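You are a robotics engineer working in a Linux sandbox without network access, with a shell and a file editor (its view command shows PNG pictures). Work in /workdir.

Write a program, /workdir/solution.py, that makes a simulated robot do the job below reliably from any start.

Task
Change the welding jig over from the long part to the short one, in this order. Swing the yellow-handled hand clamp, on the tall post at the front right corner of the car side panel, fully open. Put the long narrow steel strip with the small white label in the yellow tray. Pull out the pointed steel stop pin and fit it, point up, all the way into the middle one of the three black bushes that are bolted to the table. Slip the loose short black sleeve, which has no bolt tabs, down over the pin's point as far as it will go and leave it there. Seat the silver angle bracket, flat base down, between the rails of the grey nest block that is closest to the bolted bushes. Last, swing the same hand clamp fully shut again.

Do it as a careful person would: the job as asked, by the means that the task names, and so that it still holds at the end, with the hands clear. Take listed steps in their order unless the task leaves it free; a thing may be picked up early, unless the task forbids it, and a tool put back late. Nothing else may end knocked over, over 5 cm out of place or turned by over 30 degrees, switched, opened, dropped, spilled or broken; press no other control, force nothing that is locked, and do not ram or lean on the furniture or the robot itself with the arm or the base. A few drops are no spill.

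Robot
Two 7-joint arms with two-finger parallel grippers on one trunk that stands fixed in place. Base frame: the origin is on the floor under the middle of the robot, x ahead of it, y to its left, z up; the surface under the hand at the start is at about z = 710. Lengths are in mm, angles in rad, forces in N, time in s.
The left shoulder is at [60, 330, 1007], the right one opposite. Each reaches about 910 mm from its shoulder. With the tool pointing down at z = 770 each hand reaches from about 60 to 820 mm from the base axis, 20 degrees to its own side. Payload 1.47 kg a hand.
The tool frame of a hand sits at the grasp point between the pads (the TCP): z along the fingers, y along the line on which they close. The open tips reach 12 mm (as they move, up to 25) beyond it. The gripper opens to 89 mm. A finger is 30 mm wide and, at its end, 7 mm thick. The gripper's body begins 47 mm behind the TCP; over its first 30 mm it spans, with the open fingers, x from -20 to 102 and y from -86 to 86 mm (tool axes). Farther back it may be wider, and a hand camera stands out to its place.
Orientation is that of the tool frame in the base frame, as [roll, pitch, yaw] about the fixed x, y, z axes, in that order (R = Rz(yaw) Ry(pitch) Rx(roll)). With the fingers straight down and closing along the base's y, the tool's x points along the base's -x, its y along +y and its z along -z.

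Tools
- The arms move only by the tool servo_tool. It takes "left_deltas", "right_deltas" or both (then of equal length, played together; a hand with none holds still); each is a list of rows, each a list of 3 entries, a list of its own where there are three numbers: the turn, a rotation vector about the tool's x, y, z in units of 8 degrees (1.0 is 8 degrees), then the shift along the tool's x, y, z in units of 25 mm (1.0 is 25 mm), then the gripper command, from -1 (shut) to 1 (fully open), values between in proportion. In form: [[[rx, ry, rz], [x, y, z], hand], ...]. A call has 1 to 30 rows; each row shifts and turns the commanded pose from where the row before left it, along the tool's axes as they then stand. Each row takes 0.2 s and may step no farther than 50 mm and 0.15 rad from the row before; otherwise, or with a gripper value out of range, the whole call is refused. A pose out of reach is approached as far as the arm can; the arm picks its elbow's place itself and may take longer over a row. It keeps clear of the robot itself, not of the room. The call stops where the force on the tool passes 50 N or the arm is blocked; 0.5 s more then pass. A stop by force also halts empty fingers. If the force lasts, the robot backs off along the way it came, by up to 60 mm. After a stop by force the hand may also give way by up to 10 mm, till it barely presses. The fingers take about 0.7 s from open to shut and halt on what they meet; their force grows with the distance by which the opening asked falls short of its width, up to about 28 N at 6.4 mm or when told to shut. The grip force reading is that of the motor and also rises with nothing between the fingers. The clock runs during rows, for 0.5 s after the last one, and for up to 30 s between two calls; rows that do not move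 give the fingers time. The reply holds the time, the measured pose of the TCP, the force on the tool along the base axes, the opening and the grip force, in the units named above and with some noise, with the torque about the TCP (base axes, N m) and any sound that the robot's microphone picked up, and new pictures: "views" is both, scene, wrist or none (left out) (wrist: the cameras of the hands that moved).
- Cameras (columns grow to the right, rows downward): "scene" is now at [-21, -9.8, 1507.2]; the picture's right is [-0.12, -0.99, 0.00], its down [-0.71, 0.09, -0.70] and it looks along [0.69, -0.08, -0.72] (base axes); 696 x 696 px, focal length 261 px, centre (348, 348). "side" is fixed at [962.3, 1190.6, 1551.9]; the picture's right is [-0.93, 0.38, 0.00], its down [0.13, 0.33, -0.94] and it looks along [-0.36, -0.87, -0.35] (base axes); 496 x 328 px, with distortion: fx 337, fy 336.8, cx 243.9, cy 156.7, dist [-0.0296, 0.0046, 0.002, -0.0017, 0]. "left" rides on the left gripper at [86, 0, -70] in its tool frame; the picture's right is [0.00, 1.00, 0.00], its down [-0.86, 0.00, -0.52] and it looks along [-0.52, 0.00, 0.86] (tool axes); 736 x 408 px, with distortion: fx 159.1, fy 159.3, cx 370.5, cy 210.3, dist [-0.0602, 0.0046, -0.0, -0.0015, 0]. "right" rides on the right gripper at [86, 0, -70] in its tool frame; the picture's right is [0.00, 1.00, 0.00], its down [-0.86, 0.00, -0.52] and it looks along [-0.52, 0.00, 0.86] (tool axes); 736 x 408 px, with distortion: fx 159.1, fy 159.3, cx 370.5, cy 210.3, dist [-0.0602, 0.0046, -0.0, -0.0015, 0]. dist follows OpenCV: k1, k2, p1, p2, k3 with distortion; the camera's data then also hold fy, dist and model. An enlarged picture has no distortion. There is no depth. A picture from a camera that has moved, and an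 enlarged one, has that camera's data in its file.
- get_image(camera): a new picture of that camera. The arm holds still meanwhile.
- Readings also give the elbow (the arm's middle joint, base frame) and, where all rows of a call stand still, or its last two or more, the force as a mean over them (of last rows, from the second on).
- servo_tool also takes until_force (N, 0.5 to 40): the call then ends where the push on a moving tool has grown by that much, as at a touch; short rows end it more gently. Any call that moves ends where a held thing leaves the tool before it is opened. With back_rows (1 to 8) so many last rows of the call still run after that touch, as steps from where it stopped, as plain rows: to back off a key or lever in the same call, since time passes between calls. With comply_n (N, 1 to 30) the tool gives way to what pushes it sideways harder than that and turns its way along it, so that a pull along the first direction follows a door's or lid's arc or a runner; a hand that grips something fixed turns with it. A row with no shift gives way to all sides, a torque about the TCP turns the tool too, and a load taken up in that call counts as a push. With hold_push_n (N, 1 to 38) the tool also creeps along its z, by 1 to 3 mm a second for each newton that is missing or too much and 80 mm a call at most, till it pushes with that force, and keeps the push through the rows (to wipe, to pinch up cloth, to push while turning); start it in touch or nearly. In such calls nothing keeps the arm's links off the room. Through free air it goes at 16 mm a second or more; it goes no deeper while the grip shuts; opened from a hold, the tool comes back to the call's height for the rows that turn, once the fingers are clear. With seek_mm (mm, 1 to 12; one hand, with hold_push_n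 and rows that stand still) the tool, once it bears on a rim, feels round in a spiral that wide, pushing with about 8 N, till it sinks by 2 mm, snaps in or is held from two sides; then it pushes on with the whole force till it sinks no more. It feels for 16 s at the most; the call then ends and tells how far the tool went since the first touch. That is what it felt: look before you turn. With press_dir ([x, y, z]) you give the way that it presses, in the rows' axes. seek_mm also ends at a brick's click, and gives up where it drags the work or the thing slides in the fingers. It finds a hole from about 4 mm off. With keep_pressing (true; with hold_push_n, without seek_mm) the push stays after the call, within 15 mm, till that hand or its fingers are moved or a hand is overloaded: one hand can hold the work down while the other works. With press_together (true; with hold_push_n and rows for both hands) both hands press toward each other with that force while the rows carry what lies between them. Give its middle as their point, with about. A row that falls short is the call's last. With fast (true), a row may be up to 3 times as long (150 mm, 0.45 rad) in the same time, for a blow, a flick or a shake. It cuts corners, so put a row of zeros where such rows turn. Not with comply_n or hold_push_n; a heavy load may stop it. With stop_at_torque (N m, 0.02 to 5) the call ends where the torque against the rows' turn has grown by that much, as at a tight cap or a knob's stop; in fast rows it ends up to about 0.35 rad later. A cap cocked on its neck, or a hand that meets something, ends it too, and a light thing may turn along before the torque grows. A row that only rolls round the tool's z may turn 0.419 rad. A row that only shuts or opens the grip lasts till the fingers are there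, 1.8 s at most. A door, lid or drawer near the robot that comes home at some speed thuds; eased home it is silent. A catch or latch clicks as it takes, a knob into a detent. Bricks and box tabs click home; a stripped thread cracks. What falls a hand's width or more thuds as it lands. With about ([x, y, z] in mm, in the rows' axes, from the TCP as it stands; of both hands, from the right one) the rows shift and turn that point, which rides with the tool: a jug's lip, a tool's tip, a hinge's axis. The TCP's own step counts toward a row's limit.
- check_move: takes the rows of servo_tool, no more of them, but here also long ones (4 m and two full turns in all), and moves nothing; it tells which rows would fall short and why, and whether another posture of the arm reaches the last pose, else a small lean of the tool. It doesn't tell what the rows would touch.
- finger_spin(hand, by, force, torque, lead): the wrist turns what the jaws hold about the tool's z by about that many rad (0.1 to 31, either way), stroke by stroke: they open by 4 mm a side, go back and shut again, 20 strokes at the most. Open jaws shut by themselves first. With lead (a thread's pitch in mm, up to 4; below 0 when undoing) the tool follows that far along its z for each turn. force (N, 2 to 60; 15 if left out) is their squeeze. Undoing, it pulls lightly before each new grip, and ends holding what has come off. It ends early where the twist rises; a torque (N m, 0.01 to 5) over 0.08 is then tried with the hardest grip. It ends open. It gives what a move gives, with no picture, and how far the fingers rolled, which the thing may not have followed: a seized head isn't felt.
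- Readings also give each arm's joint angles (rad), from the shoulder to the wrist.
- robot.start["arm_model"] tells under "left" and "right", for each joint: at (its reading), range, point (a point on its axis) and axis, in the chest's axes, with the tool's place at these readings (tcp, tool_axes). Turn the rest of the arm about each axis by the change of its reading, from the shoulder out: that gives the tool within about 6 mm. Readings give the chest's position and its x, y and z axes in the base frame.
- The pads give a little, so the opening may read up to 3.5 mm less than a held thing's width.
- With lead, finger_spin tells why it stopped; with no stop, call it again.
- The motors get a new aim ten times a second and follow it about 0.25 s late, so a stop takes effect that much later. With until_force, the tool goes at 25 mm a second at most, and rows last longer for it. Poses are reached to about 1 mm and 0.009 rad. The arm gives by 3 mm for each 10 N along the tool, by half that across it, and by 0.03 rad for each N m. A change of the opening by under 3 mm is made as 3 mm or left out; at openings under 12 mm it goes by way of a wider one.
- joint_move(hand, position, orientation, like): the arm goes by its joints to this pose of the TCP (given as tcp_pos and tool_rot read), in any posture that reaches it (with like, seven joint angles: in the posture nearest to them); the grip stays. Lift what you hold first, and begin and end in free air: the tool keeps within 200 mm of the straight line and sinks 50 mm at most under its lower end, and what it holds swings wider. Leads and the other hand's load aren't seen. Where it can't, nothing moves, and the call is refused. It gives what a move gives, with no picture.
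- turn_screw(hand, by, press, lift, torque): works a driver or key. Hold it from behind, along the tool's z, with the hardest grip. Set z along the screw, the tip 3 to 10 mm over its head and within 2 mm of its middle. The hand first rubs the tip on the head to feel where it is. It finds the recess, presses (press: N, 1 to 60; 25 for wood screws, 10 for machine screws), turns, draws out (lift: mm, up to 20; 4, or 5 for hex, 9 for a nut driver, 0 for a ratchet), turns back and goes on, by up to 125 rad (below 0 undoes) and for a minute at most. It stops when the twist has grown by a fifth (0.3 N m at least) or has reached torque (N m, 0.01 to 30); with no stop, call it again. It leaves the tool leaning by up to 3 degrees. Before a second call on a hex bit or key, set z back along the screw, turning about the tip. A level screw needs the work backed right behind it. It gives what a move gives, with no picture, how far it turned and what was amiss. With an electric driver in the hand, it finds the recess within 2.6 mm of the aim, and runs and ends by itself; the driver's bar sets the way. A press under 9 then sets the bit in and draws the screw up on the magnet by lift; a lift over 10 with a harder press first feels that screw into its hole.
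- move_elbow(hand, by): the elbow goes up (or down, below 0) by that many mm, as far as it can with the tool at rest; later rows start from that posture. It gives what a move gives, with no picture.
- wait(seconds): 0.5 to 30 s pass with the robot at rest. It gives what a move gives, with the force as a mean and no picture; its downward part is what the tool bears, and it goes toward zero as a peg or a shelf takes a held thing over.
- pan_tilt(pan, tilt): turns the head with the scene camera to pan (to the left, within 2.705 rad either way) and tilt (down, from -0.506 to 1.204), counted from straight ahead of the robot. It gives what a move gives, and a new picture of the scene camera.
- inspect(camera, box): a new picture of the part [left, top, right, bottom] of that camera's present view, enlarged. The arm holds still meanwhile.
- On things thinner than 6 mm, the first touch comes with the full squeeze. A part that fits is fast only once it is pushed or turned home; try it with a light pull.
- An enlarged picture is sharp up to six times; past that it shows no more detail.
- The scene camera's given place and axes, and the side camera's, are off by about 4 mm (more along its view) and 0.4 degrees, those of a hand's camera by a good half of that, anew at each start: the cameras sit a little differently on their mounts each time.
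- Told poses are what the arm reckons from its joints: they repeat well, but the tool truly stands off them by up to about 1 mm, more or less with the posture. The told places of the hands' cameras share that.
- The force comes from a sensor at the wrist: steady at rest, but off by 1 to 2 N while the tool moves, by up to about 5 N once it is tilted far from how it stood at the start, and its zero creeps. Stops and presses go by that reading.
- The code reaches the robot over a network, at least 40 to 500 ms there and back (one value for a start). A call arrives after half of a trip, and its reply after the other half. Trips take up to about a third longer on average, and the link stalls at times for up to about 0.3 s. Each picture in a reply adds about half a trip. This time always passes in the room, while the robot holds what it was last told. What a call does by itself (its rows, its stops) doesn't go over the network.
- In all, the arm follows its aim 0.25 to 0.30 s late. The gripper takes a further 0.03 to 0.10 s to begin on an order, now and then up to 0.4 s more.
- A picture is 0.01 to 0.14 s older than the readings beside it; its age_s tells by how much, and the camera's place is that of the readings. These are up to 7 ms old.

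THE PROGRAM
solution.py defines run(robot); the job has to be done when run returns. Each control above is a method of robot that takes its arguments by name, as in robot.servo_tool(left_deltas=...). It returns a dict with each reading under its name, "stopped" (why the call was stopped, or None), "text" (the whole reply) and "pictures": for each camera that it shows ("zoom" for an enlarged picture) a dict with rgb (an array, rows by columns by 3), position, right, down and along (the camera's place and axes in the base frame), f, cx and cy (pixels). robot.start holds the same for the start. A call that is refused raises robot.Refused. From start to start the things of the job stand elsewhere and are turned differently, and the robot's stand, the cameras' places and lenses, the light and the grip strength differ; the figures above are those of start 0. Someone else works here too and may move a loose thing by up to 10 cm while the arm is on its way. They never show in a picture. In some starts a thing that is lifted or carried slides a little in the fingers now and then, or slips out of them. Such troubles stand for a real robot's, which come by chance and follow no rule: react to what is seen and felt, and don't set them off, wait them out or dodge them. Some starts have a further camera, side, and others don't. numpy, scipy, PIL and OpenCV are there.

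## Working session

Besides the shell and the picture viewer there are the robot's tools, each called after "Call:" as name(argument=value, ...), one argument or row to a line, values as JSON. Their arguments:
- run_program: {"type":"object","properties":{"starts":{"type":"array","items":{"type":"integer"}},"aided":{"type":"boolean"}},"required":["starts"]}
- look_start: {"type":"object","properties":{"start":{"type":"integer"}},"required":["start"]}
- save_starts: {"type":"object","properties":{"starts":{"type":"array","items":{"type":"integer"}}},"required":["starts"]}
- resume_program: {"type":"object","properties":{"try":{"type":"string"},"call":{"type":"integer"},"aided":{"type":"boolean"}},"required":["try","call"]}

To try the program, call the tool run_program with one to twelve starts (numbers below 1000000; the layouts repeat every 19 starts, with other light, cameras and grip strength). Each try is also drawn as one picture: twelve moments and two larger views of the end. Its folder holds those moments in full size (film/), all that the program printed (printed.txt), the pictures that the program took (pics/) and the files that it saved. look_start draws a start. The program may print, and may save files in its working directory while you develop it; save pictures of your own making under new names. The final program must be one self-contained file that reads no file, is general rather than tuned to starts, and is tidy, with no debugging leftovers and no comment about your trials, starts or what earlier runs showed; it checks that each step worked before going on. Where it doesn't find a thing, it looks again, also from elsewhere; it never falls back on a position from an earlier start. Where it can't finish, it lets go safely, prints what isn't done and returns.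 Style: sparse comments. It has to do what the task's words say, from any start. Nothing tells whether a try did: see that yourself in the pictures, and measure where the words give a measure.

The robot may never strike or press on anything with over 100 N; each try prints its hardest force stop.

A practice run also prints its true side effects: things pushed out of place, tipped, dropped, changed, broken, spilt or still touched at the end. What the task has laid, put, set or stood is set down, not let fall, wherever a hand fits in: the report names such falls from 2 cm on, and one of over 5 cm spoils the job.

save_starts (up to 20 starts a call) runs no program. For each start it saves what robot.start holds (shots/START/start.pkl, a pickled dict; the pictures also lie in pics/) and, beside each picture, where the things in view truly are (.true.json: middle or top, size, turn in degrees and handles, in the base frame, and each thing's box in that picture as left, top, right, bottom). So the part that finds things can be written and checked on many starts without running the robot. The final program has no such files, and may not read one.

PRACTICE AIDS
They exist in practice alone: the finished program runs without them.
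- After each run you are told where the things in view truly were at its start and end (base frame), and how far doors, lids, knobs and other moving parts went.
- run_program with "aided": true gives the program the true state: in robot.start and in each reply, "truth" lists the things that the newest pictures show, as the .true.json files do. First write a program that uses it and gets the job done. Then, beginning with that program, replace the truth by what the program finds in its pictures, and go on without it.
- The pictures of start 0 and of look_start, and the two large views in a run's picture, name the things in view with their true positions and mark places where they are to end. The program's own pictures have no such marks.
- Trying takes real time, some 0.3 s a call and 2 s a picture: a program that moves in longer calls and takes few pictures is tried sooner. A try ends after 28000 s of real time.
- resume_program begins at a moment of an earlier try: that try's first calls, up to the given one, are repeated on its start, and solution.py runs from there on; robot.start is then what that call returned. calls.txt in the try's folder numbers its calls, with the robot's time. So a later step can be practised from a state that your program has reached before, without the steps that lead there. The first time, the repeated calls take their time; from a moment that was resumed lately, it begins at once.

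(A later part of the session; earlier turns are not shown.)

Call:
run_program(
  starts=[108,109,110,111,112,113,114,115],
)

```text
start 108: the program ran to its end; ended at 362 s after 163 calls; force stops 0; side effects: none; picture: runs/029_start108/film.png
truly, at the start (base frame, mm): front right hand clamp middle [773.0, -68.0, 1195.0], turned to -0.0 degrees (shut 0.0, open 75.0); test coupon middle [555.0, 323.0, 760.0], turned -90.0 degrees; pin tray middle [387.0, -288.0, 727.0], turned 179.0 degrees; locating pin middle [530.0, -280.0, 750.0], turned -90.0 degrees; middle pin bush top [530.0, 100.0, 710.0], turned -90.0 degrees; spare bush middle [396.0, 39.0, 725.0], turned -54.0 degrees; gusset bracket middle [417.0, 123.0, 728.0], turned 96.0 degrees; right bracket nest top [550.0, 340.0, 740.0], turned -90.0 degrees
truly, at the end (base frame, mm): front right hand clamp middle [773.0, -68.0, 1195.0], turned to 0.0 degrees (shut 0.0, open 75.0); test coupon middle [387.0, -288.0, 726.0], turned 120.0 degrees; pin tray middle [387.0, -288.0, 727.0], turned 179.0 degrees; locating pin middle [531.0, 100.0, 750.0], turned -45.0 degrees; middle pin bush top [530.0, 100.0, 710.0], turned -90.0 degrees; spare bush middle [531.0, 100.0, 790.0], turned -30.0 degrees; gusset bracket middle [550.0, 340.0, 758.0], turned 90.0 degrees; right bracket nest top [550.0, 340.0, 740.0], turned -90.0 degrees
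truly, parts that move: front right hand clamp turns from 0 (shut) to 75 (open) degrees: -0 at the start, -0 to 75 on the way, 0 at the end; side hand clamp turns from 0 (shut) to 75 (open) degrees: -0 at the start, -0 to -0 on the way, -0 at the end
Done: open the hand clamp
Done: put the strip in the tray
Done: fit the pin into the middle bush
Done: slip the sleeve over the pin
Trouble: the fingers missed the bracket
Done: seat the bracket in the nest
Done: shut the hand clamp

start 109: the program ran to its end; ended at 333 s after 179 calls; force stops 0; side effects: none; picture: runs/029_start109/film.png
truly, at the start (base frame, mm): front right hand clamp middle [773.0, -68.0, 1195.0], turned to -0.0 degrees (shut 0.0, open 75.0); test coupon middle [555.0, 323.0, 760.0], turned -90.0 degrees; pin tray middle [277.0, -233.0, 727.0], turned 5.0 degrees; locating pin middle [530.0, -280.0, 750.0], turned -90.0 degrees; middle pin bush top [530.0, 100.0, 710.0], turned -90.0 degrees; spare bush middle [391.0, 40.0, 725.0], turned 47.0 degrees; gusset bracket middle [380.0, 215.0, 728.0], turned -102.0 degrees; right bracket nest top [550.0, 340.0, 740.0], turned -90.0 degrees
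truly, at the end (base frame, mm): front right hand clamp middle [773.0, -68.0, 1195.0], turned to 0.0 degrees (shut 0.0, open 75.0); test coupon middle [277.0, -232.0, 726.0], turned 125.0 degrees; pin tray middle [277.0, -233.0, 727.0], turned 5.0 degrees; locating pin middle [529.0, 100.0, 750.0], turned -42.0 degrees; middle pin bush top [530.0, 100.0, 710.0], turned -90.0 degrees; spare bush middle [530.0, 100.0, 790.0], turned 48.0 degrees; gusset bracket middle [551.0, 341.0, 758.0], turned 90.0 degrees; right bracket nest top [550.0, 340.0, 740.0], turned -90.0 degrees
truly, parts that move: front right hand clamp turns from 0 (shut) to 75 (open) degrees: -0 at the start, -0 to 75 on the way, 0 at the end; side hand clamp turns from 0 (shut) to 75 (open) degrees: -0 at the start, -0 to -0 on the way, -0 at the end
Done: open the hand clamp
Done: put the strip in the tray
Done: fit the pin into the middle bush
Done: slip the sleeve over the pin
Done: seat the bracket in the nest
Done: shut the hand clamp

start 110: the program ran to its end; ended at 268 s after 143 calls; force stops 0; side effects: none; picture: runs/029_start110/film.png
truly, at the start (base frame, mm): front right hand clamp middle [773.0, -68.0, 1195.0], turned to -0.0 degrees (shut 0.0, open 75.0); test coupon middle [555.0, 323.0, 760.0], turned -90.0 degrees; pin tray middle [305.0, -123.0, 727.0], turned 158.0 degrees; locating pin middle [530.0, -280.0, 750.0], turned -90.0 degrees; middle pin bush top [530.0, 100.0, 710.0], turned -90.0 degrees; spare bush middle [387.0, 127.0, 725.0], turned -110.0 degrees; gusset bracket middle [370.0, 289.0, 728.0], turned 149.0 degrees; right bracket nest top [550.0, 340.0, 740.0], turned -90.0 degrees
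truly, at the end (base frame, mm): front right hand clamp middle [773.0, -68.0, 1195.0], turned to 0.0 degrees (shut 0.0, open 75.0); test coupon middle [305.0, -123.0, 726.0], turned -142.0 degrees; pin tray middle [305.0, -123.0, 727.0], turned 158.0 degrees; locating pin middle [530.0, 101.0, 750.0], turned -44.0 degrees; middle pin bush top [530.0, 100.0, 710.0], turned -90.0 degrees; spare bush middle [531.0, 101.0, 790.0], turned -110.0 degrees; gusset bracket middle [551.0, 340.0, 758.0], turned 90.0 degrees; right bracket nest top [550.0, 340.0, 740.0], turned -90.0 degrees
truly, parts that move: front right hand clamp turns from 0 (shut) to 75 (open) degrees: -0 at the start, -0 to 75 on the way, 0 at the end; side hand clamp turns from 0 (shut) to 75 (open) degrees: -0 at the start, -0 to -0 on the way, -0 at the end
Done: open the hand clamp
Done: put the strip in the tray
Done: fit the pin into the middle bush
Done: slip the sleeve over the pin
Done: seat the bracket in the nest
Done: shut the hand clamp

start 111: the program ran to its end; ended at 316 s after 158 calls; force stops 0; side effects: none; picture: runs/029_start111/film.png
truly, at the start (base frame, mm): front right hand clamp middle [773.0, -68.0, 1195.0], turned to -0.0 degrees (shut 0.0, open 75.0); test coupon middle [555.0, 323.0, 760.0], turned -90.0 degrees; pin tray middle [312.0, -274.0, 727.0], turned -84.0 degrees; locating pin middle [530.0, -280.0, 750.0], turned -90.0 degrees; middle pin bush top [530.0, 100.0, 710.0], turned -90.0 degrees; spare bush middle [366.0, -17.0, 725.0], turned 151.0 degrees; gusset bracket middle [366.0, 199.0, 728.0], turned -144.0 degrees; right bracket nest top [550.0, 340.0, 740.0], turned -90.0 degrees
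truly, at the end (base frame, mm): front right hand clamp middle [773.0, -68.0, 1195.0], turned to 0.1 degrees (shut 0.0, open 75.0); test coupon middle [312.0, -274.0, 726.0], turned 156.0 degrees; pin tray middle [312.0, -274.0, 727.0], turned -84.0 degrees; locating pin middle [530.0, 100.0, 750.0], turned 60.0 degrees; middle pin bush top [530.0, 100.0, 710.0], turned -90.0 degrees; spare bush middle [531.0, 100.0, 790.0], turned -179.0 degrees; gusset bracket middle [551.0, 341.0, 758.0], turned 90.0 degrees; right bracket nest top [550.0, 340.0, 740.0], turned -90.0 degrees
truly, parts that move: front right hand clamp turns from 0 (shut) to 75 (open) degrees: -0 at the start, -0 to 75 on the way, 0.1 at the end; side hand clamp turns from 0 (shut) to 75 (open) degrees: -0 at the start, -0 to -0 on the way, -0 at the end
Done: open the hand clamp
Done: put the strip in the tray
Trouble: the right hand did not get there (stopped in row 13 (right hand): the held thing left the tool; the commanded pose is now the measured one)
Done: fit the pin into the middle bush
Done: slip the sleeve over the pin
Done: seat the bracket in the nest
Done: shut the hand clamp

start 112: the program ran to its end; ended at 325 s after 160 calls; force stops 0; side effects: none; picture: runs/029_start112/film.png
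truly, at the start (base frame, mm): front right hand clamp middle [773.0, -118.0, 1195.0], turned to -0.0 degrees (shut 0.0, open 75.0); test coupon middle [555.0, 273.0, 760.0], turned -90.0 degrees; pin tray middle [360.0, -308.0, 727.0], turned 171.0 degrees; locating pin middle [530.0, -330.0, 750.0], turned -90.0 degrees; middle pin bush top [530.0, 50.0, 710.0], turned -90.0 degrees; spare bush middle [416.0, -91.0, 725.0], turned -173.0 degrees; gusset bracket middle [391.0, 179.0, 728.0], turned -151.0 degrees; right bracket nest top [550.0, 290.0, 740.0], turned -90.0 degrees
truly, at the end (base frame, mm): front right hand clamp middle [773.0, -118.0, 1195.0], turned to -0.0 degrees (shut 0.0, open 75.0); test coupon middle [364.0, -310.0, 726.0], turned 111.0 degrees; pin tray middle [360.0, -308.0, 727.0], turned 171.0 degrees; locating pin middle [530.0, 50.0, 750.0], turned -45.0 degrees; middle pin bush top [530.0, 50.0, 710.0], turned -90.0 degrees; spare bush middle [530.0, 50.0, 790.0], turned -143.0 degrees; gusset bracket middle [551.0, 291.0, 758.0], turned 90.0 degrees; right bracket nest top [550.0, 290.0, 740.0], turned -90.0 degrees
truly, parts that move: front right hand clamp turns from 0 (shut) to 75 (open) degrees: -0 at the start, -0 to 75 on the way, -0 at the end; side hand clamp turns from 0 (shut) to 75 (open) degrees: -0 at the start, -0 to -0 on the way, -0 at the end
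Done: open the hand clamp
Done: put the strip in the tray
Done: fit the pin into the middle bush
Done: slip the sleeve over the pin
Done: seat the bracket in the nest
Done: shut the hand clamp

start 113: the program ran to its end; ended at 253 s after 141 calls; force stops 0; side effects: none; picture: runs/029_start113/film.png
truly, at the start (base frame, mm): front right hand clamp middle [773.0, -18.0, 1195.0], turned to -0.0 degrees (shut 0.0, open 75.0); test coupon middle [555.0, 373.0, 760.0], turned -90.0 degrees; pin tray middle [294.0, -202.0, 727.0], turned -85.0 degrees; locating pin middle [530.0, -230.0, 750.0], turned -90.0 degrees; middle pin bush top [530.0, 150.0, 710.0], turned -90.0 degrees; spare bush middle [363.0, 173.0, 725.0], turned -82.0 degrees; gusset bracket middle [380.0, 429.0, 728.0], turned 67.0 degrees; right bracket nest top [550.0, 390.0, 740.0], turned -90.0 degrees
truly, at the end (base frame, mm): front right hand clamp middle [773.0, -18.0, 1195.0], turned to -0.0 degrees (shut 0.0, open 75.0); test coupon middle [294.0, -203.0, 726.0], turned -175.0 degrees; pin tray middle [294.0, -202.0, 727.0], turned -84.0 degrees; locating pin middle [530.0, 151.0, 750.0], turned -57.0 degrees; middle pin bush top [530.0, 150.0, 710.0], turned -90.0 degrees; spare bush middle [531.0, 151.0, 790.0], turned -78.0 degrees; gusset bracket middle [551.0, 390.0, 758.0], turned 90.0 degrees; right bracket nest top [550.0, 390.0, 740.0], turned -90.0 degrees
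truly, parts that move: front right hand clamp turns from 0 (shut) to 75 (open) degrees: -0 at the start, -0 to 75 on the way, -0 at the end; side hand clamp turns from 0 (shut) to 75 (open) degrees: -0 at the start, -0 to -0 on the way, -0 at the end
Done: open the hand clamp
Done: put the strip in the tray
Done: fit the pin into the middle bush
Done: slip the sleeve over the pin
Done: seat the bracket in the nest
Done: shut the hand clamp

start 114: the program ran to its end; ended at 316 s after 149 calls; force stops 0; side effects: none; picture: runs/029_start114/film.png
truly, at the start (base frame, mm): front right hand clamp middle [773.0, -68.0, 1195.0], turned to -0.0 degrees (shut 0.0, open 75.0); test coupon middle [555.0, 323.0, 760.0], turned -90.0 degrees; pin tray middle [324.0, -143.0, 727.0], turned -69.0 degrees; locating pin middle [530.0, -280.0, 750.0], turned -90.0 degrees; middle pin bush top [530.0, 100.0, 710.0], turned -90.0 degrees; spare bush middle [408.0, 35.0, 725.0], turned -128.0 degrees; gusset bracket middle [407.0, 262.0, 728.0], turned 117.0 degrees; right bracket nest top [550.0, 340.0, 740.0], turned -90.0 degrees
truly, at the end (base frame, mm): front right hand clamp middle [773.0, -68.0, 1195.0], turned to -0.0 degrees (shut 0.0, open 75.0); test coupon middle [325.0, -144.0, 726.0], turned -129.0 degrees; pin tray middle [324.0, -143.0, 727.0], turned -69.0 degrees; locating pin middle [530.0, 100.0, 750.0], turned -43.0 degrees; middle pin bush top [530.0, 100.0, 710.0], turned -90.0 degrees; spare bush middle [530.0, 100.0, 790.0], turned -121.0 degrees; gusset bracket middle [551.0, 339.0, 758.0], turned 90.0 degrees; right bracket nest top [550.0, 340.0, 740.0], turned -90.0 degrees
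truly, parts that move: front right hand clamp turns from 0 (shut) to 75 (open) degrees: -0 at the start, -0 to 75 on the way, -0 at the end; side hand clamp turns from 0 (shut) to 75 (open) degrees: -0 at the start, -0 to -0 on the way, -0 at the end
Done: open the hand clamp
Done: put the strip in the tray
Done: fit the pin into the middle bush
Done: slip the sleeve over the pin
Done: seat the bracket in the nest
Done: shut the hand clamp

start 115: the program ran to its end; ended at 331 s after 168 calls; force stops 0; side effects: none; picture: runs/029_start115/film.png
truly, at the start (base frame, mm): front right hand clamp middle [773.0, -68.0, 1195.0], turned to -0.0 degrees (shut 0.0, open 75.0); test coupon middle [555.0, 323.0, 760.0], turned -90.0 degrees; pin tray middle [301.0, -146.0, 727.0], turned 101.0 degrees; locating pin middle [530.0, -280.0, 750.0], turned -90.0 degrees; middle pin bush top [530.0, 100.0, 710.0], turned -90.0 degrees; spare bush middle [396.0, 65.0, 725.0], turned 121.0 degrees; gusset bracket middle [427.0, 169.0, 728.0], turned 79.0 degrees; right bracket nest top [550.0, 340.0, 740.0], turned -90.0 degrees
truly, at the end (base frame, mm): front right hand clamp middle [773.0, -68.0, 1195.0], turned to 0.1 degrees (shut 0.0, open 75.0); test coupon middle [302.0, -147.0, 726.0], turned -170.0 degrees; pin tray middle [301.0, -146.0, 727.0], turned 101.0 degrees; locating pin middle [529.0, 100.0, 750.0], turned -60.0 degrees; middle pin bush top [530.0, 100.0, 710.0], turned -90.0 degrees; spare bush middle [530.0, 100.0, 789.0], turned 116.0 degrees; gusset bracket middle [550.0, 339.0, 758.0], turned 90.0 degrees; right bracket nest top [550.0, 340.0, 740.0], turned -90.0 degrees
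truly, parts that move: front right hand clamp turns from 0 (shut) to 75 (open) degrees: -0 at the start, -0 to 75 on the way, 0.1 at the end; side hand clamp turns from 0 (shut) to 75 (open) degrees: -0 at the start, -0 to -0 on the way, -0 at the end
Done: open the hand clamp
Done: put the strip in the tray
Done: fit the pin into the middle bush
Done: slip the sleeve over the pin
Done: seat the bracket in the nest
Done: shut the hand clamp
```

Call:
run_program(
  starts=[116,117,118,40213,271828,577215,693147,918273],
)

```text
start 116: the program ran to its end; ended at 267 s after 151 calls; force stops 0; side effects: none; picture: runs/030_start116/film.png
truly, at the start (base frame, mm): front right hand clamp middle [773.0, -68.0, 1195.0], turned to -0.0 degrees (shut 0.0, open 75.0); test coupon middle [555.0, 323.0, 760.0], turned -90.0 degrees; pin tray middle [331.0, -234.0, 727.0], turned 166.0 degrees; locating pin middle [530.0, -280.0, 750.0], turned -90.0 degrees; middle pin bush top [530.0, 100.0, 710.0], turned -90.0 degrees; spare bush middle [386.0, 127.0, 725.0], turned -113.0 degrees; gusset bracket middle [401.0, 363.0, 728.0], turned -118.0 degrees; right bracket nest top [550.0, 340.0, 740.0], turned -90.0 degrees
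truly, at the end (base frame, mm): front right hand clamp middle [773.0, -68.0, 1195.0], turned to 0.0 degrees (shut 0.0, open 75.0); test coupon middle [331.0, -234.0, 726.0], turned -134.0 degrees; pin tray middle [331.0, -234.0, 727.0], turned 166.0 degrees; locating pin middle [529.0, 100.0, 750.0], turned -48.0 degrees; middle pin bush top [530.0, 100.0, 710.0], turned -90.0 degrees; spare bush middle [530.0, 100.0, 789.0], turned -120.0 degrees; gusset bracket middle [550.0, 340.0, 758.0], turned 91.0 degrees; right bracket nest top [550.0, 340.0, 740.0], turned -90.0 degrees
truly, parts that move: front right hand clamp turns from 0 (shut) to 75 (open) degrees: -0 at the start, -0 to 75 on the way, 0 at the end; side hand clamp turns from 0 (shut) to 75 (open) degrees: -0 at the start, -0 to -0 on the way, -0 at the end
Done: open the hand clamp
Done: put the strip in the tray
Done: fit the pin into the middle bush
Done: slip the sleeve over the pin
Done: seat the bracket in the nest
Done: shut the hand clamp

start 117: the program ran to its end; ended at 456 s after 192 calls; force stops 0; side effects: none; picture: runs/030_start117/film.png
truly, at the start (base frame, mm): front right hand clamp middle [773.0, -68.0, 1195.0], turned to -0.0 degrees (shut 0.0, open 75.0); test coupon middle [555.0, 323.0, 760.0], turned -90.0 degrees; pin tray middle [437.0, -78.0, 727.0], turned 83.0 degrees; locating pin middle [530.0, -280.0, 750.0], turned -90.0 degrees; middle pin bush top [530.0, 100.0, 710.0], turned -90.0 degrees; spare bush middle [358.0, 130.0, 725.0], turned -141.0 degrees; gusset bracket middle [363.0, 229.0, 728.0], turned -18.0 degrees; right bracket nest top [550.0, 340.0, 740.0], turned -90.0 degrees
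truly, at the end (base frame, mm): front right hand clamp middle [773.0, -68.0, 1195.0], turned to 0.0 degrees (shut 0.0, open 75.0); test coupon middle [438.0, -78.0, 726.0], turned -156.0 degrees; pin tray middle [437.0, -78.0, 727.0], turned 83.0 degrees; locating pin middle [530.0, 100.0, 750.0], turned -43.0 degrees; middle pin bush top [530.0, 100.0, 710.0], turned -90.0 degrees; spare bush middle [531.0, 100.0, 790.0], turned -129.0 degrees; gusset bracket middle [551.0, 340.0, 758.0], turned 90.0 degrees; right bracket nest top [550.0, 340.0, 740.0], turned -90.0 degrees
truly, parts that move: front right hand clamp turns from 0 (shut) to 75 (open) degrees: -0 at the start, -0 to 75 on the way, 0 at the end; side hand clamp turns from 0 (shut) to 75 (open) degrees: -0 at the start, -0 to -0 on the way, -0 at the end
Done: open the hand clamp
Done: put the strip in the tray
Done: fit the pin into the middle bush
Trouble: the left hand did not get there (stopped in row 8 (left hand): the held thing left the tool; the commanded pose is now the measured one)
Trouble: the left hand did not get there (stopped in row 5 (left hand): the held thing left the tool; the commanded pose is now the measured one)
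Done: slip the sleeve over the pin
Done: seat the bracket in the nest
Done: shut the hand clamp

start 118: the program ran to its end; ended at 260 s after 141 calls; force stops 0; side effects: none; picture: runs/030_start118/film.png
truly, at the start (base frame, mm): front right hand clamp middle [823.0, -118.0, 1195.0], turned to -0.0 degrees (shut 0.0, open 75.0); test coupon middle [605.0, 273.0, 760.0], turned -90.0 degrees; pin tray middle [350.0, -125.0, 727.0], turned -158.0 degrees; locating pin middle [580.0, -330.0, 750.0], turned -90.0 degrees; middle pin bush top [580.0, 50.0, 710.0], turned -90.0 degrees; spare bush middle [450.0, 46.0, 725.0], turned 37.0 degrees; gusset bracket middle [422.0, 133.0, 728.0], turned -150.0 degrees; right bracket nest top [600.0, 290.0, 740.0], turned -90.0 degrees
truly, at the end (base frame, mm): front right hand clamp middle [823.0, -118.0, 1195.0], turned to 0.0 degrees (shut 0.0, open 75.0); test coupon middle [350.0, -126.0, 726.0], turned -98.0 degrees; pin tray middle [350.0, -125.0, 727.0], turned -158.0 degrees; locating pin middle [580.0, 51.0, 750.0], turned -59.0 degrees; middle pin bush top [580.0, 50.0, 710.0], turned -90.0 degrees; spare bush middle [580.0, 50.0, 790.0], turned 37.0 degrees; gusset bracket middle [601.0, 290.0, 758.0], turned 90.0 degrees; right bracket nest top [600.0, 290.0, 740.0], turned -90.0 degrees
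truly, parts that move: front right hand clamp turns from 0 (shut) to 75 (open) degrees: -0 at the start, -0 to 75 on the way, 0 at the end
Done: open the hand clamp
Done: put the strip in the tray
Done: fit the pin into the middle bush
Done: slip the sleeve over the pin
Done: seat the bracket in the nest
Done: shut the hand clamp

start 40213: the program ran to its end; ended at 328 s after 175 calls; force stops 0; side effects: none; picture: runs/030_start40213/film.png
truly, at the start (base frame, mm): front right hand clamp middle [773.0, -68.0, 1195.0], turned to -0.0 degrees (shut 0.0, open 75.0); test coupon middle [555.0, 323.0, 760.0], turned -90.0 degrees; pin tray middle [379.0, -89.0, 727.0], turned -3.0 degrees; locating pin middle [530.0, -280.0, 750.0], turned -90.0 degrees; middle pin bush top [530.0, 100.0, 710.0], turned -90.0 degrees; spare bush middle [368.0, 83.0, 725.0], turned -89.0 degrees; gusset bracket middle [351.0, 327.0, 728.0], turned -180.0 degrees; right bracket nest top [550.0, 340.0, 740.0], turned -90.0 degrees
truly, at the end (base frame, mm): front right hand clamp middle [773.0, -68.0, 1195.0], turned to -0.0 degrees (shut 0.0, open 75.0); test coupon middle [380.0, -90.0, 726.0], turned -123.0 degrees; pin tray middle [379.0, -89.0, 727.0], turned -3.0 degrees; locating pin middle [530.0, 99.0, 750.0], turned -40.0 degrees; middle pin bush top [530.0, 100.0, 710.0], turned -90.0 degrees; spare bush middle [530.0, 99.0, 789.0], turned -89.0 degrees; gusset bracket middle [550.0, 341.0, 758.0], turned 90.0 degrees; right bracket nest top [550.0, 340.0, 740.0], turned -90.0 degrees
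truly, parts that move: front right hand clamp turns from 0 (shut) to 75 (open) degrees: -0 at the start, -0 to 75 on the way, -0 at the end; side hand clamp turns from 0 (shut) to 75 (open) degrees: -0 at the start, -0 to -0 on the way, -0 at the end
Done: open the hand clamp
Done: put the strip in the tray
Done: fit the pin into the middle bush
Done: slip the sleeve over the pin
Done: seat the bracket in the nest
Done: shut the hand clamp

start 271828: the program ran to its end; ended at 298 s after 145 calls; force stops 0; side effects: none; picture: runs/030_start271828/film.png
truly, at the start (base frame, mm): front right hand clamp middle [773.0, -68.0, 1195.0], turned to -0.0 degrees (shut 0.0, open 75.0); test coupon middle [555.0, 323.0, 760.0], turned -90.0 degrees; pin tray middle [277.0, -233.0, 727.0], turned 5.0 degrees; locating pin middle [530.0, -280.0, 750.0], turned -90.0 degrees; middle pin bush top [530.0, 100.0, 710.0], turned -90.0 degrees; spare bush middle [391.0, 40.0, 725.0], turned 47.0 degrees; gusset bracket middle [380.0, 215.0, 728.0], turned -102.0 degrees; right bracket nest top [550.0, 340.0, 740.0], turned -90.0 degrees
truly, at the end (base frame, mm): front right hand clamp middle [773.0, -68.0, 1195.0], turned to -0.0 degrees (shut 0.0, open 75.0); test coupon middle [277.0, -233.0, 726.0], turned 125.0 degrees; pin tray middle [277.0, -233.0, 727.0], turned 5.0 degrees; locating pin middle [530.0, 101.0, 750.0], turned -42.0 degrees; middle pin bush top [530.0, 100.0, 710.0], turned -90.0 degrees; spare bush middle [530.0, 100.0, 790.0], turned 48.0 degrees; gusset bracket middle [551.0, 340.0, 758.0], turned 90.0 degrees; right bracket nest top [550.0, 340.0, 740.0], turned -90.0 degrees
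truly, parts that move: front right hand clamp turns from 0 (shut) to 75 (open) degrees: -0 at the start, -0 to 75 on the way, -0 at the end; side hand clamp turns from 0 (shut) to 75 (open) degrees: -0 at the start, -0 to -0 on the way, -0 at the end
Done: open the hand clamp
Done: put the strip in the tray
Done: fit the pin into the middle bush
Done: slip the sleeve over the pin
Done: seat the bracket in the nest
Done: shut the hand clamp

start 577215: the program ran to its end; ended at 291 s after 156 calls; force stops 0; side effects: none; picture: runs/030_start577215/film.png
truly, at the start (base frame, mm): front right hand clamp middle [773.0, -68.0, 1195.0], turned to -0.0 degrees (shut 0.0, open 75.0); test coupon middle [555.0, 323.0, 760.0], turned -90.0 degrees; pin tray middle [277.0, -233.0, 727.0], turned 5.0 degrees; locating pin middle [530.0, -280.0, 750.0], turned -90.0 degrees; middle pin bush top [530.0, 100.0, 710.0], turned -90.0 degrees; spare bush middle [391.0, 40.0, 725.0], turned 47.0 degrees; gusset bracket middle [380.0, 215.0, 728.0], turned -102.0 degrees; right bracket nest top [550.0, 340.0, 740.0], turned -90.0 degrees
truly, at the end (base frame, mm): front right hand clamp middle [773.0, -68.0, 1195.0], turned to 0.1 degrees (shut 0.0, open 75.0); test coupon middle [278.0, -233.0, 726.0], turned 126.0 degrees; pin tray middle [277.0, -233.0, 727.0], turned 5.0 degrees; locating pin middle [529.0, 100.0, 750.0], turned -44.0 degrees; middle pin bush top [530.0, 100.0, 710.0], turned -90.0 degrees; spare bush middle [530.0, 100.0, 790.0], turned 75.0 degrees; gusset bracket middle [551.0, 340.0, 758.0], turned 90.0 degrees; right bracket nest top [550.0, 340.0, 740.0], turned -90.0 degrees
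truly, parts that move: front right hand clamp turns from 0 (shut) to 75 (open) degrees: -0 at the start, -0 to 75 on the way, 0.1 at the end; side hand clamp turns from 0 (shut) to 75 (open) degrees: -0 at the start, -0 to -0 on the way, -0 at the end
Done: open the hand clamp
Done: put the strip in the tray
Done: fit the pin into the middle bush
Done: slip the sleeve over the pin
Done: seat the bracket in the nest
Done: shut the hand clamp

start 693147: the program ran to its end; ended at 358 s after 213 calls; force stops 0; side effects: none; picture: runs/030_start693147/film.png
truly, at the start (base frame, mm): front right hand clamp middle [773.0, -118.0, 1195.0], turned to -0.0 degrees (shut 0.0, open 75.0); test coupon middle [555.0, 273.0, 760.0], turned -90.0 degrees; pin tray middle [297.0, -322.0, 727.0], turned -7.0 degrees; locating pin middle [530.0, -330.0, 750.0], turned -90.0 degrees; middle pin bush top [530.0, 50.0, 710.0], turned -90.0 degrees; spare bush middle [408.0, -2.0, 725.0], turned 35.0 degrees; gusset bracket middle [404.0, 229.0, 728.0], turned 150.0 degrees; right bracket nest top [550.0, 290.0, 740.0], turned -90.0 degrees
truly, at the end (base frame, mm): front right hand clamp middle [773.0, -118.0, 1195.0], turned to -0.0 degrees (shut 0.0, open 75.0); test coupon middle [300.0, -322.0, 726.0], turned 113.0 degrees; pin tray middle [297.0, -322.0, 727.0], turned -7.0 degrees; locating pin middle [530.0, 50.0, 750.0], turned -40.0 degrees; middle pin bush top [530.0, 50.0, 710.0], turned -90.0 degrees; spare bush middle [531.0, 50.0, 790.0], turned 36.0 degrees; gusset bracket middle [550.0, 290.0, 758.0], turned 90.0 degrees; right bracket nest top [550.0, 290.0, 740.0], turned -90.0 degrees
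truly, parts that move: front right hand clamp turns from 0 (shut) to 75 (open) degrees: -0 at the start, -0 to 75 on the way, -0 at the end; side hand clamp turns from 0 (shut) to 75 (open) degrees: -0 at the start, -0 to -0 on the way, -0 at the end
Done: open the hand clamp
Done: put the strip in the tray
Trouble: the right hand did not get there (stopped in row 3 (right hand): the held thing left the tool; the commanded pose is now the measured one)
Done: fit the pin into the middle bush
Done: slip the sleeve over the pin
Done: seat the bracket in the nest
Done: shut the hand clamp

start 918273: the program ran to its end; ended at 330 s after 158 calls; force stops 0; side effects: none; picture: runs/030_start918273/film.png
truly, at the start (base frame, mm): front right hand clamp middle [773.0, -68.0, 1195.0], turned to -0.0 degrees (shut 0.0, open 75.0); test coupon middle [555.0, 323.0, 760.0], turned -90.0 degrees; pin tray middle [437.0, -78.0, 727.0], turned 83.0 degrees; locating pin middle [530.0, -280.0, 750.0], turned -90.0 degrees; middle pin bush top [530.0, 100.0, 710.0], turned -90.0 degrees; spare bush middle [358.0, 130.0, 725.0], turned -141.0 degrees; gusset bracket middle [363.0, 229.0, 728.0], turned -18.0 degrees; right bracket nest top [550.0, 340.0, 740.0], turned -90.0 degrees
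truly, at the end (base frame, mm): front right hand clamp middle [773.0, -68.0, 1195.0], turned to 0.0 degrees (shut 0.0, open 75.0); test coupon middle [437.0, -79.0, 726.0], turned -157.0 degrees; pin tray middle [437.0, -78.0, 727.0], turned 83.0 degrees; locating pin middle [529.0, 100.0, 750.0], turned -46.0 degrees; middle pin bush top [530.0, 100.0, 710.0], turned -90.0 degrees; spare bush middle [530.0, 100.0, 789.0], turned -141.0 degrees; gusset bracket middle [551.0, 340.0, 758.0], turned 90.0 degrees; right bracket nest top [550.0, 340.0, 740.0], turned -90.0 degrees
truly, parts that move: front right hand clamp turns from 0 (shut) to 75 (open) degrees: -0 at the start, -0 to 75 on the way, 0 at the end; side hand clamp turns from 0 (shut) to 75 (open) degrees: -0 at the start, -0 to -0 on the way, -0 at the end
Done: open the hand clamp
Done: put the strip in the tray
Done: fit the pin into the middle bush
Done: slip the sleeve over the pin
Trouble: the fingers missed the bracket
Done: seat the bracket in the nest
Done: shut the hand clamp
```

```bash
cd /workdir && cmp solution.py runs/030_start918273/solution.py && cmp solution.py runs/028_start100/solution.py && echo same; grep -nE "open\(|pickle|truth|import |print\(|#" solution.py; for r in runs/028* runs/029* runs/030*; do echo -n "${r#*start}:$(awk '{printf substr($4,1,1)}' $r/calls.txt | grep -oE 'jj(sis)?c' | wc -l) "; done; echo; grep -c "left the tool\|did not come along" runs/02[89]*/printed.txt runs/030*/printed.txt | grep -v ":0"; grep -c "missed" runs/02[89]*/printed.txt runs/030*/printed.txt | grep -v ":0"
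```

```text
same
1:from contextlib import suppress
3:import cv2
4:import numpy as np
5:from scipy.spatial import ConvexHull
6:from scipy.spatial.transform import Rotation
12:# ---------------------------------------------------------------- geometry
170:# ---------------------------------------------------------------- shapes of the hand and the jig
282:# ---------------------------------------------------------------- pictures
481:# ---------------------------------------------------------------- the things of the job
690:# ---------------------------------------------------------------- arms
841:# ---------------------------------------------------------------- what is known, and planning
926:        # The fingertips may graze what the part lies on.
1006:# ---------------------------------------------------------------- seeing
1121:# ---------------------------------------------------------------- the job
1200:    # ------------------------------------------------------------ the hand clamp
1278:    # ------------------------------------------------------------ the parts
1456:            print("Trouble:", trouble)
1465:            print("Done:", steps.pop(0)[0])
1469:        print("Not done:", name)
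100:2 101:2 102:2 103:2 104:2 105:2 106:2 107:3 108:2 109:3 110:2 111:2 112:2 113:2 114:2 115:3 116:2 117:2 118:2 271828:2 40213:2 577215:2 693147:1 918273:2 
runs/028_start102/printed.txt:2
runs/028_start106/printed.txt:4
runs/029_start111/printed.txt:1
runs/030_start117/printed.txt:2
runs/030_start693147/printed.txt:1
runs/028_start103/printed.txt:1
runs/028_start106/printed.txt:1
runs/029_start108/printed.txt:1
runs/030_start918273/printed.txt:1
```

```bash
cd /workdir && for s in 030_start693147 029_start109 029_start115; do awk '{printf substr($4,1,1)}' runs/$s/calls.txt; echo; done
```

```text
jijipiiiisjjsisscssisssssssssisjsiisissssisssisississsisssjsiisissssssssssjiiiisissssssisisssssissjsisssssssisissssssisissssissisisssssssssisissssssssssisissssisisssssssssisissssisissssssssssisssjsjjcsissssssssisj
jijipiiiisjjssiscssissssssisjsjjcsissssssssissjsjjcssissssssssisjsiisisssssisssisississsisssjssiisssssssisisssssisjsissssssisissssssisissssissisisssssssssssissjsjjcsisssssssssissj
jijipiiiisjjsiscsissssssssisjsjjcsissssssssisjsiississssisssisississsissjssiissssssississsssssissjsissssssisissssssisissssissisisssssisissssssssssissjsjjcsisssssssssisj
```

```bash
cd /workdir && for r in runs/028* runs/029* runs/030*; do echo -n "${r#*start}:$(awk '{printf substr($4,1,1)}' $r/calls.txt | grep -oE 'jj(s+is+)?c' | wc -l) "; done; echo
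```

```text
100:2 101:2 102:2 103:2 104:2 105:2 106:2 107:3 108:2 109:4 110:2 111:2 112:2 113:2 114:2 115:3 116:2 117:2 118:2 271828:2 40213:2 577215:2 693147:2 918273:2 
```

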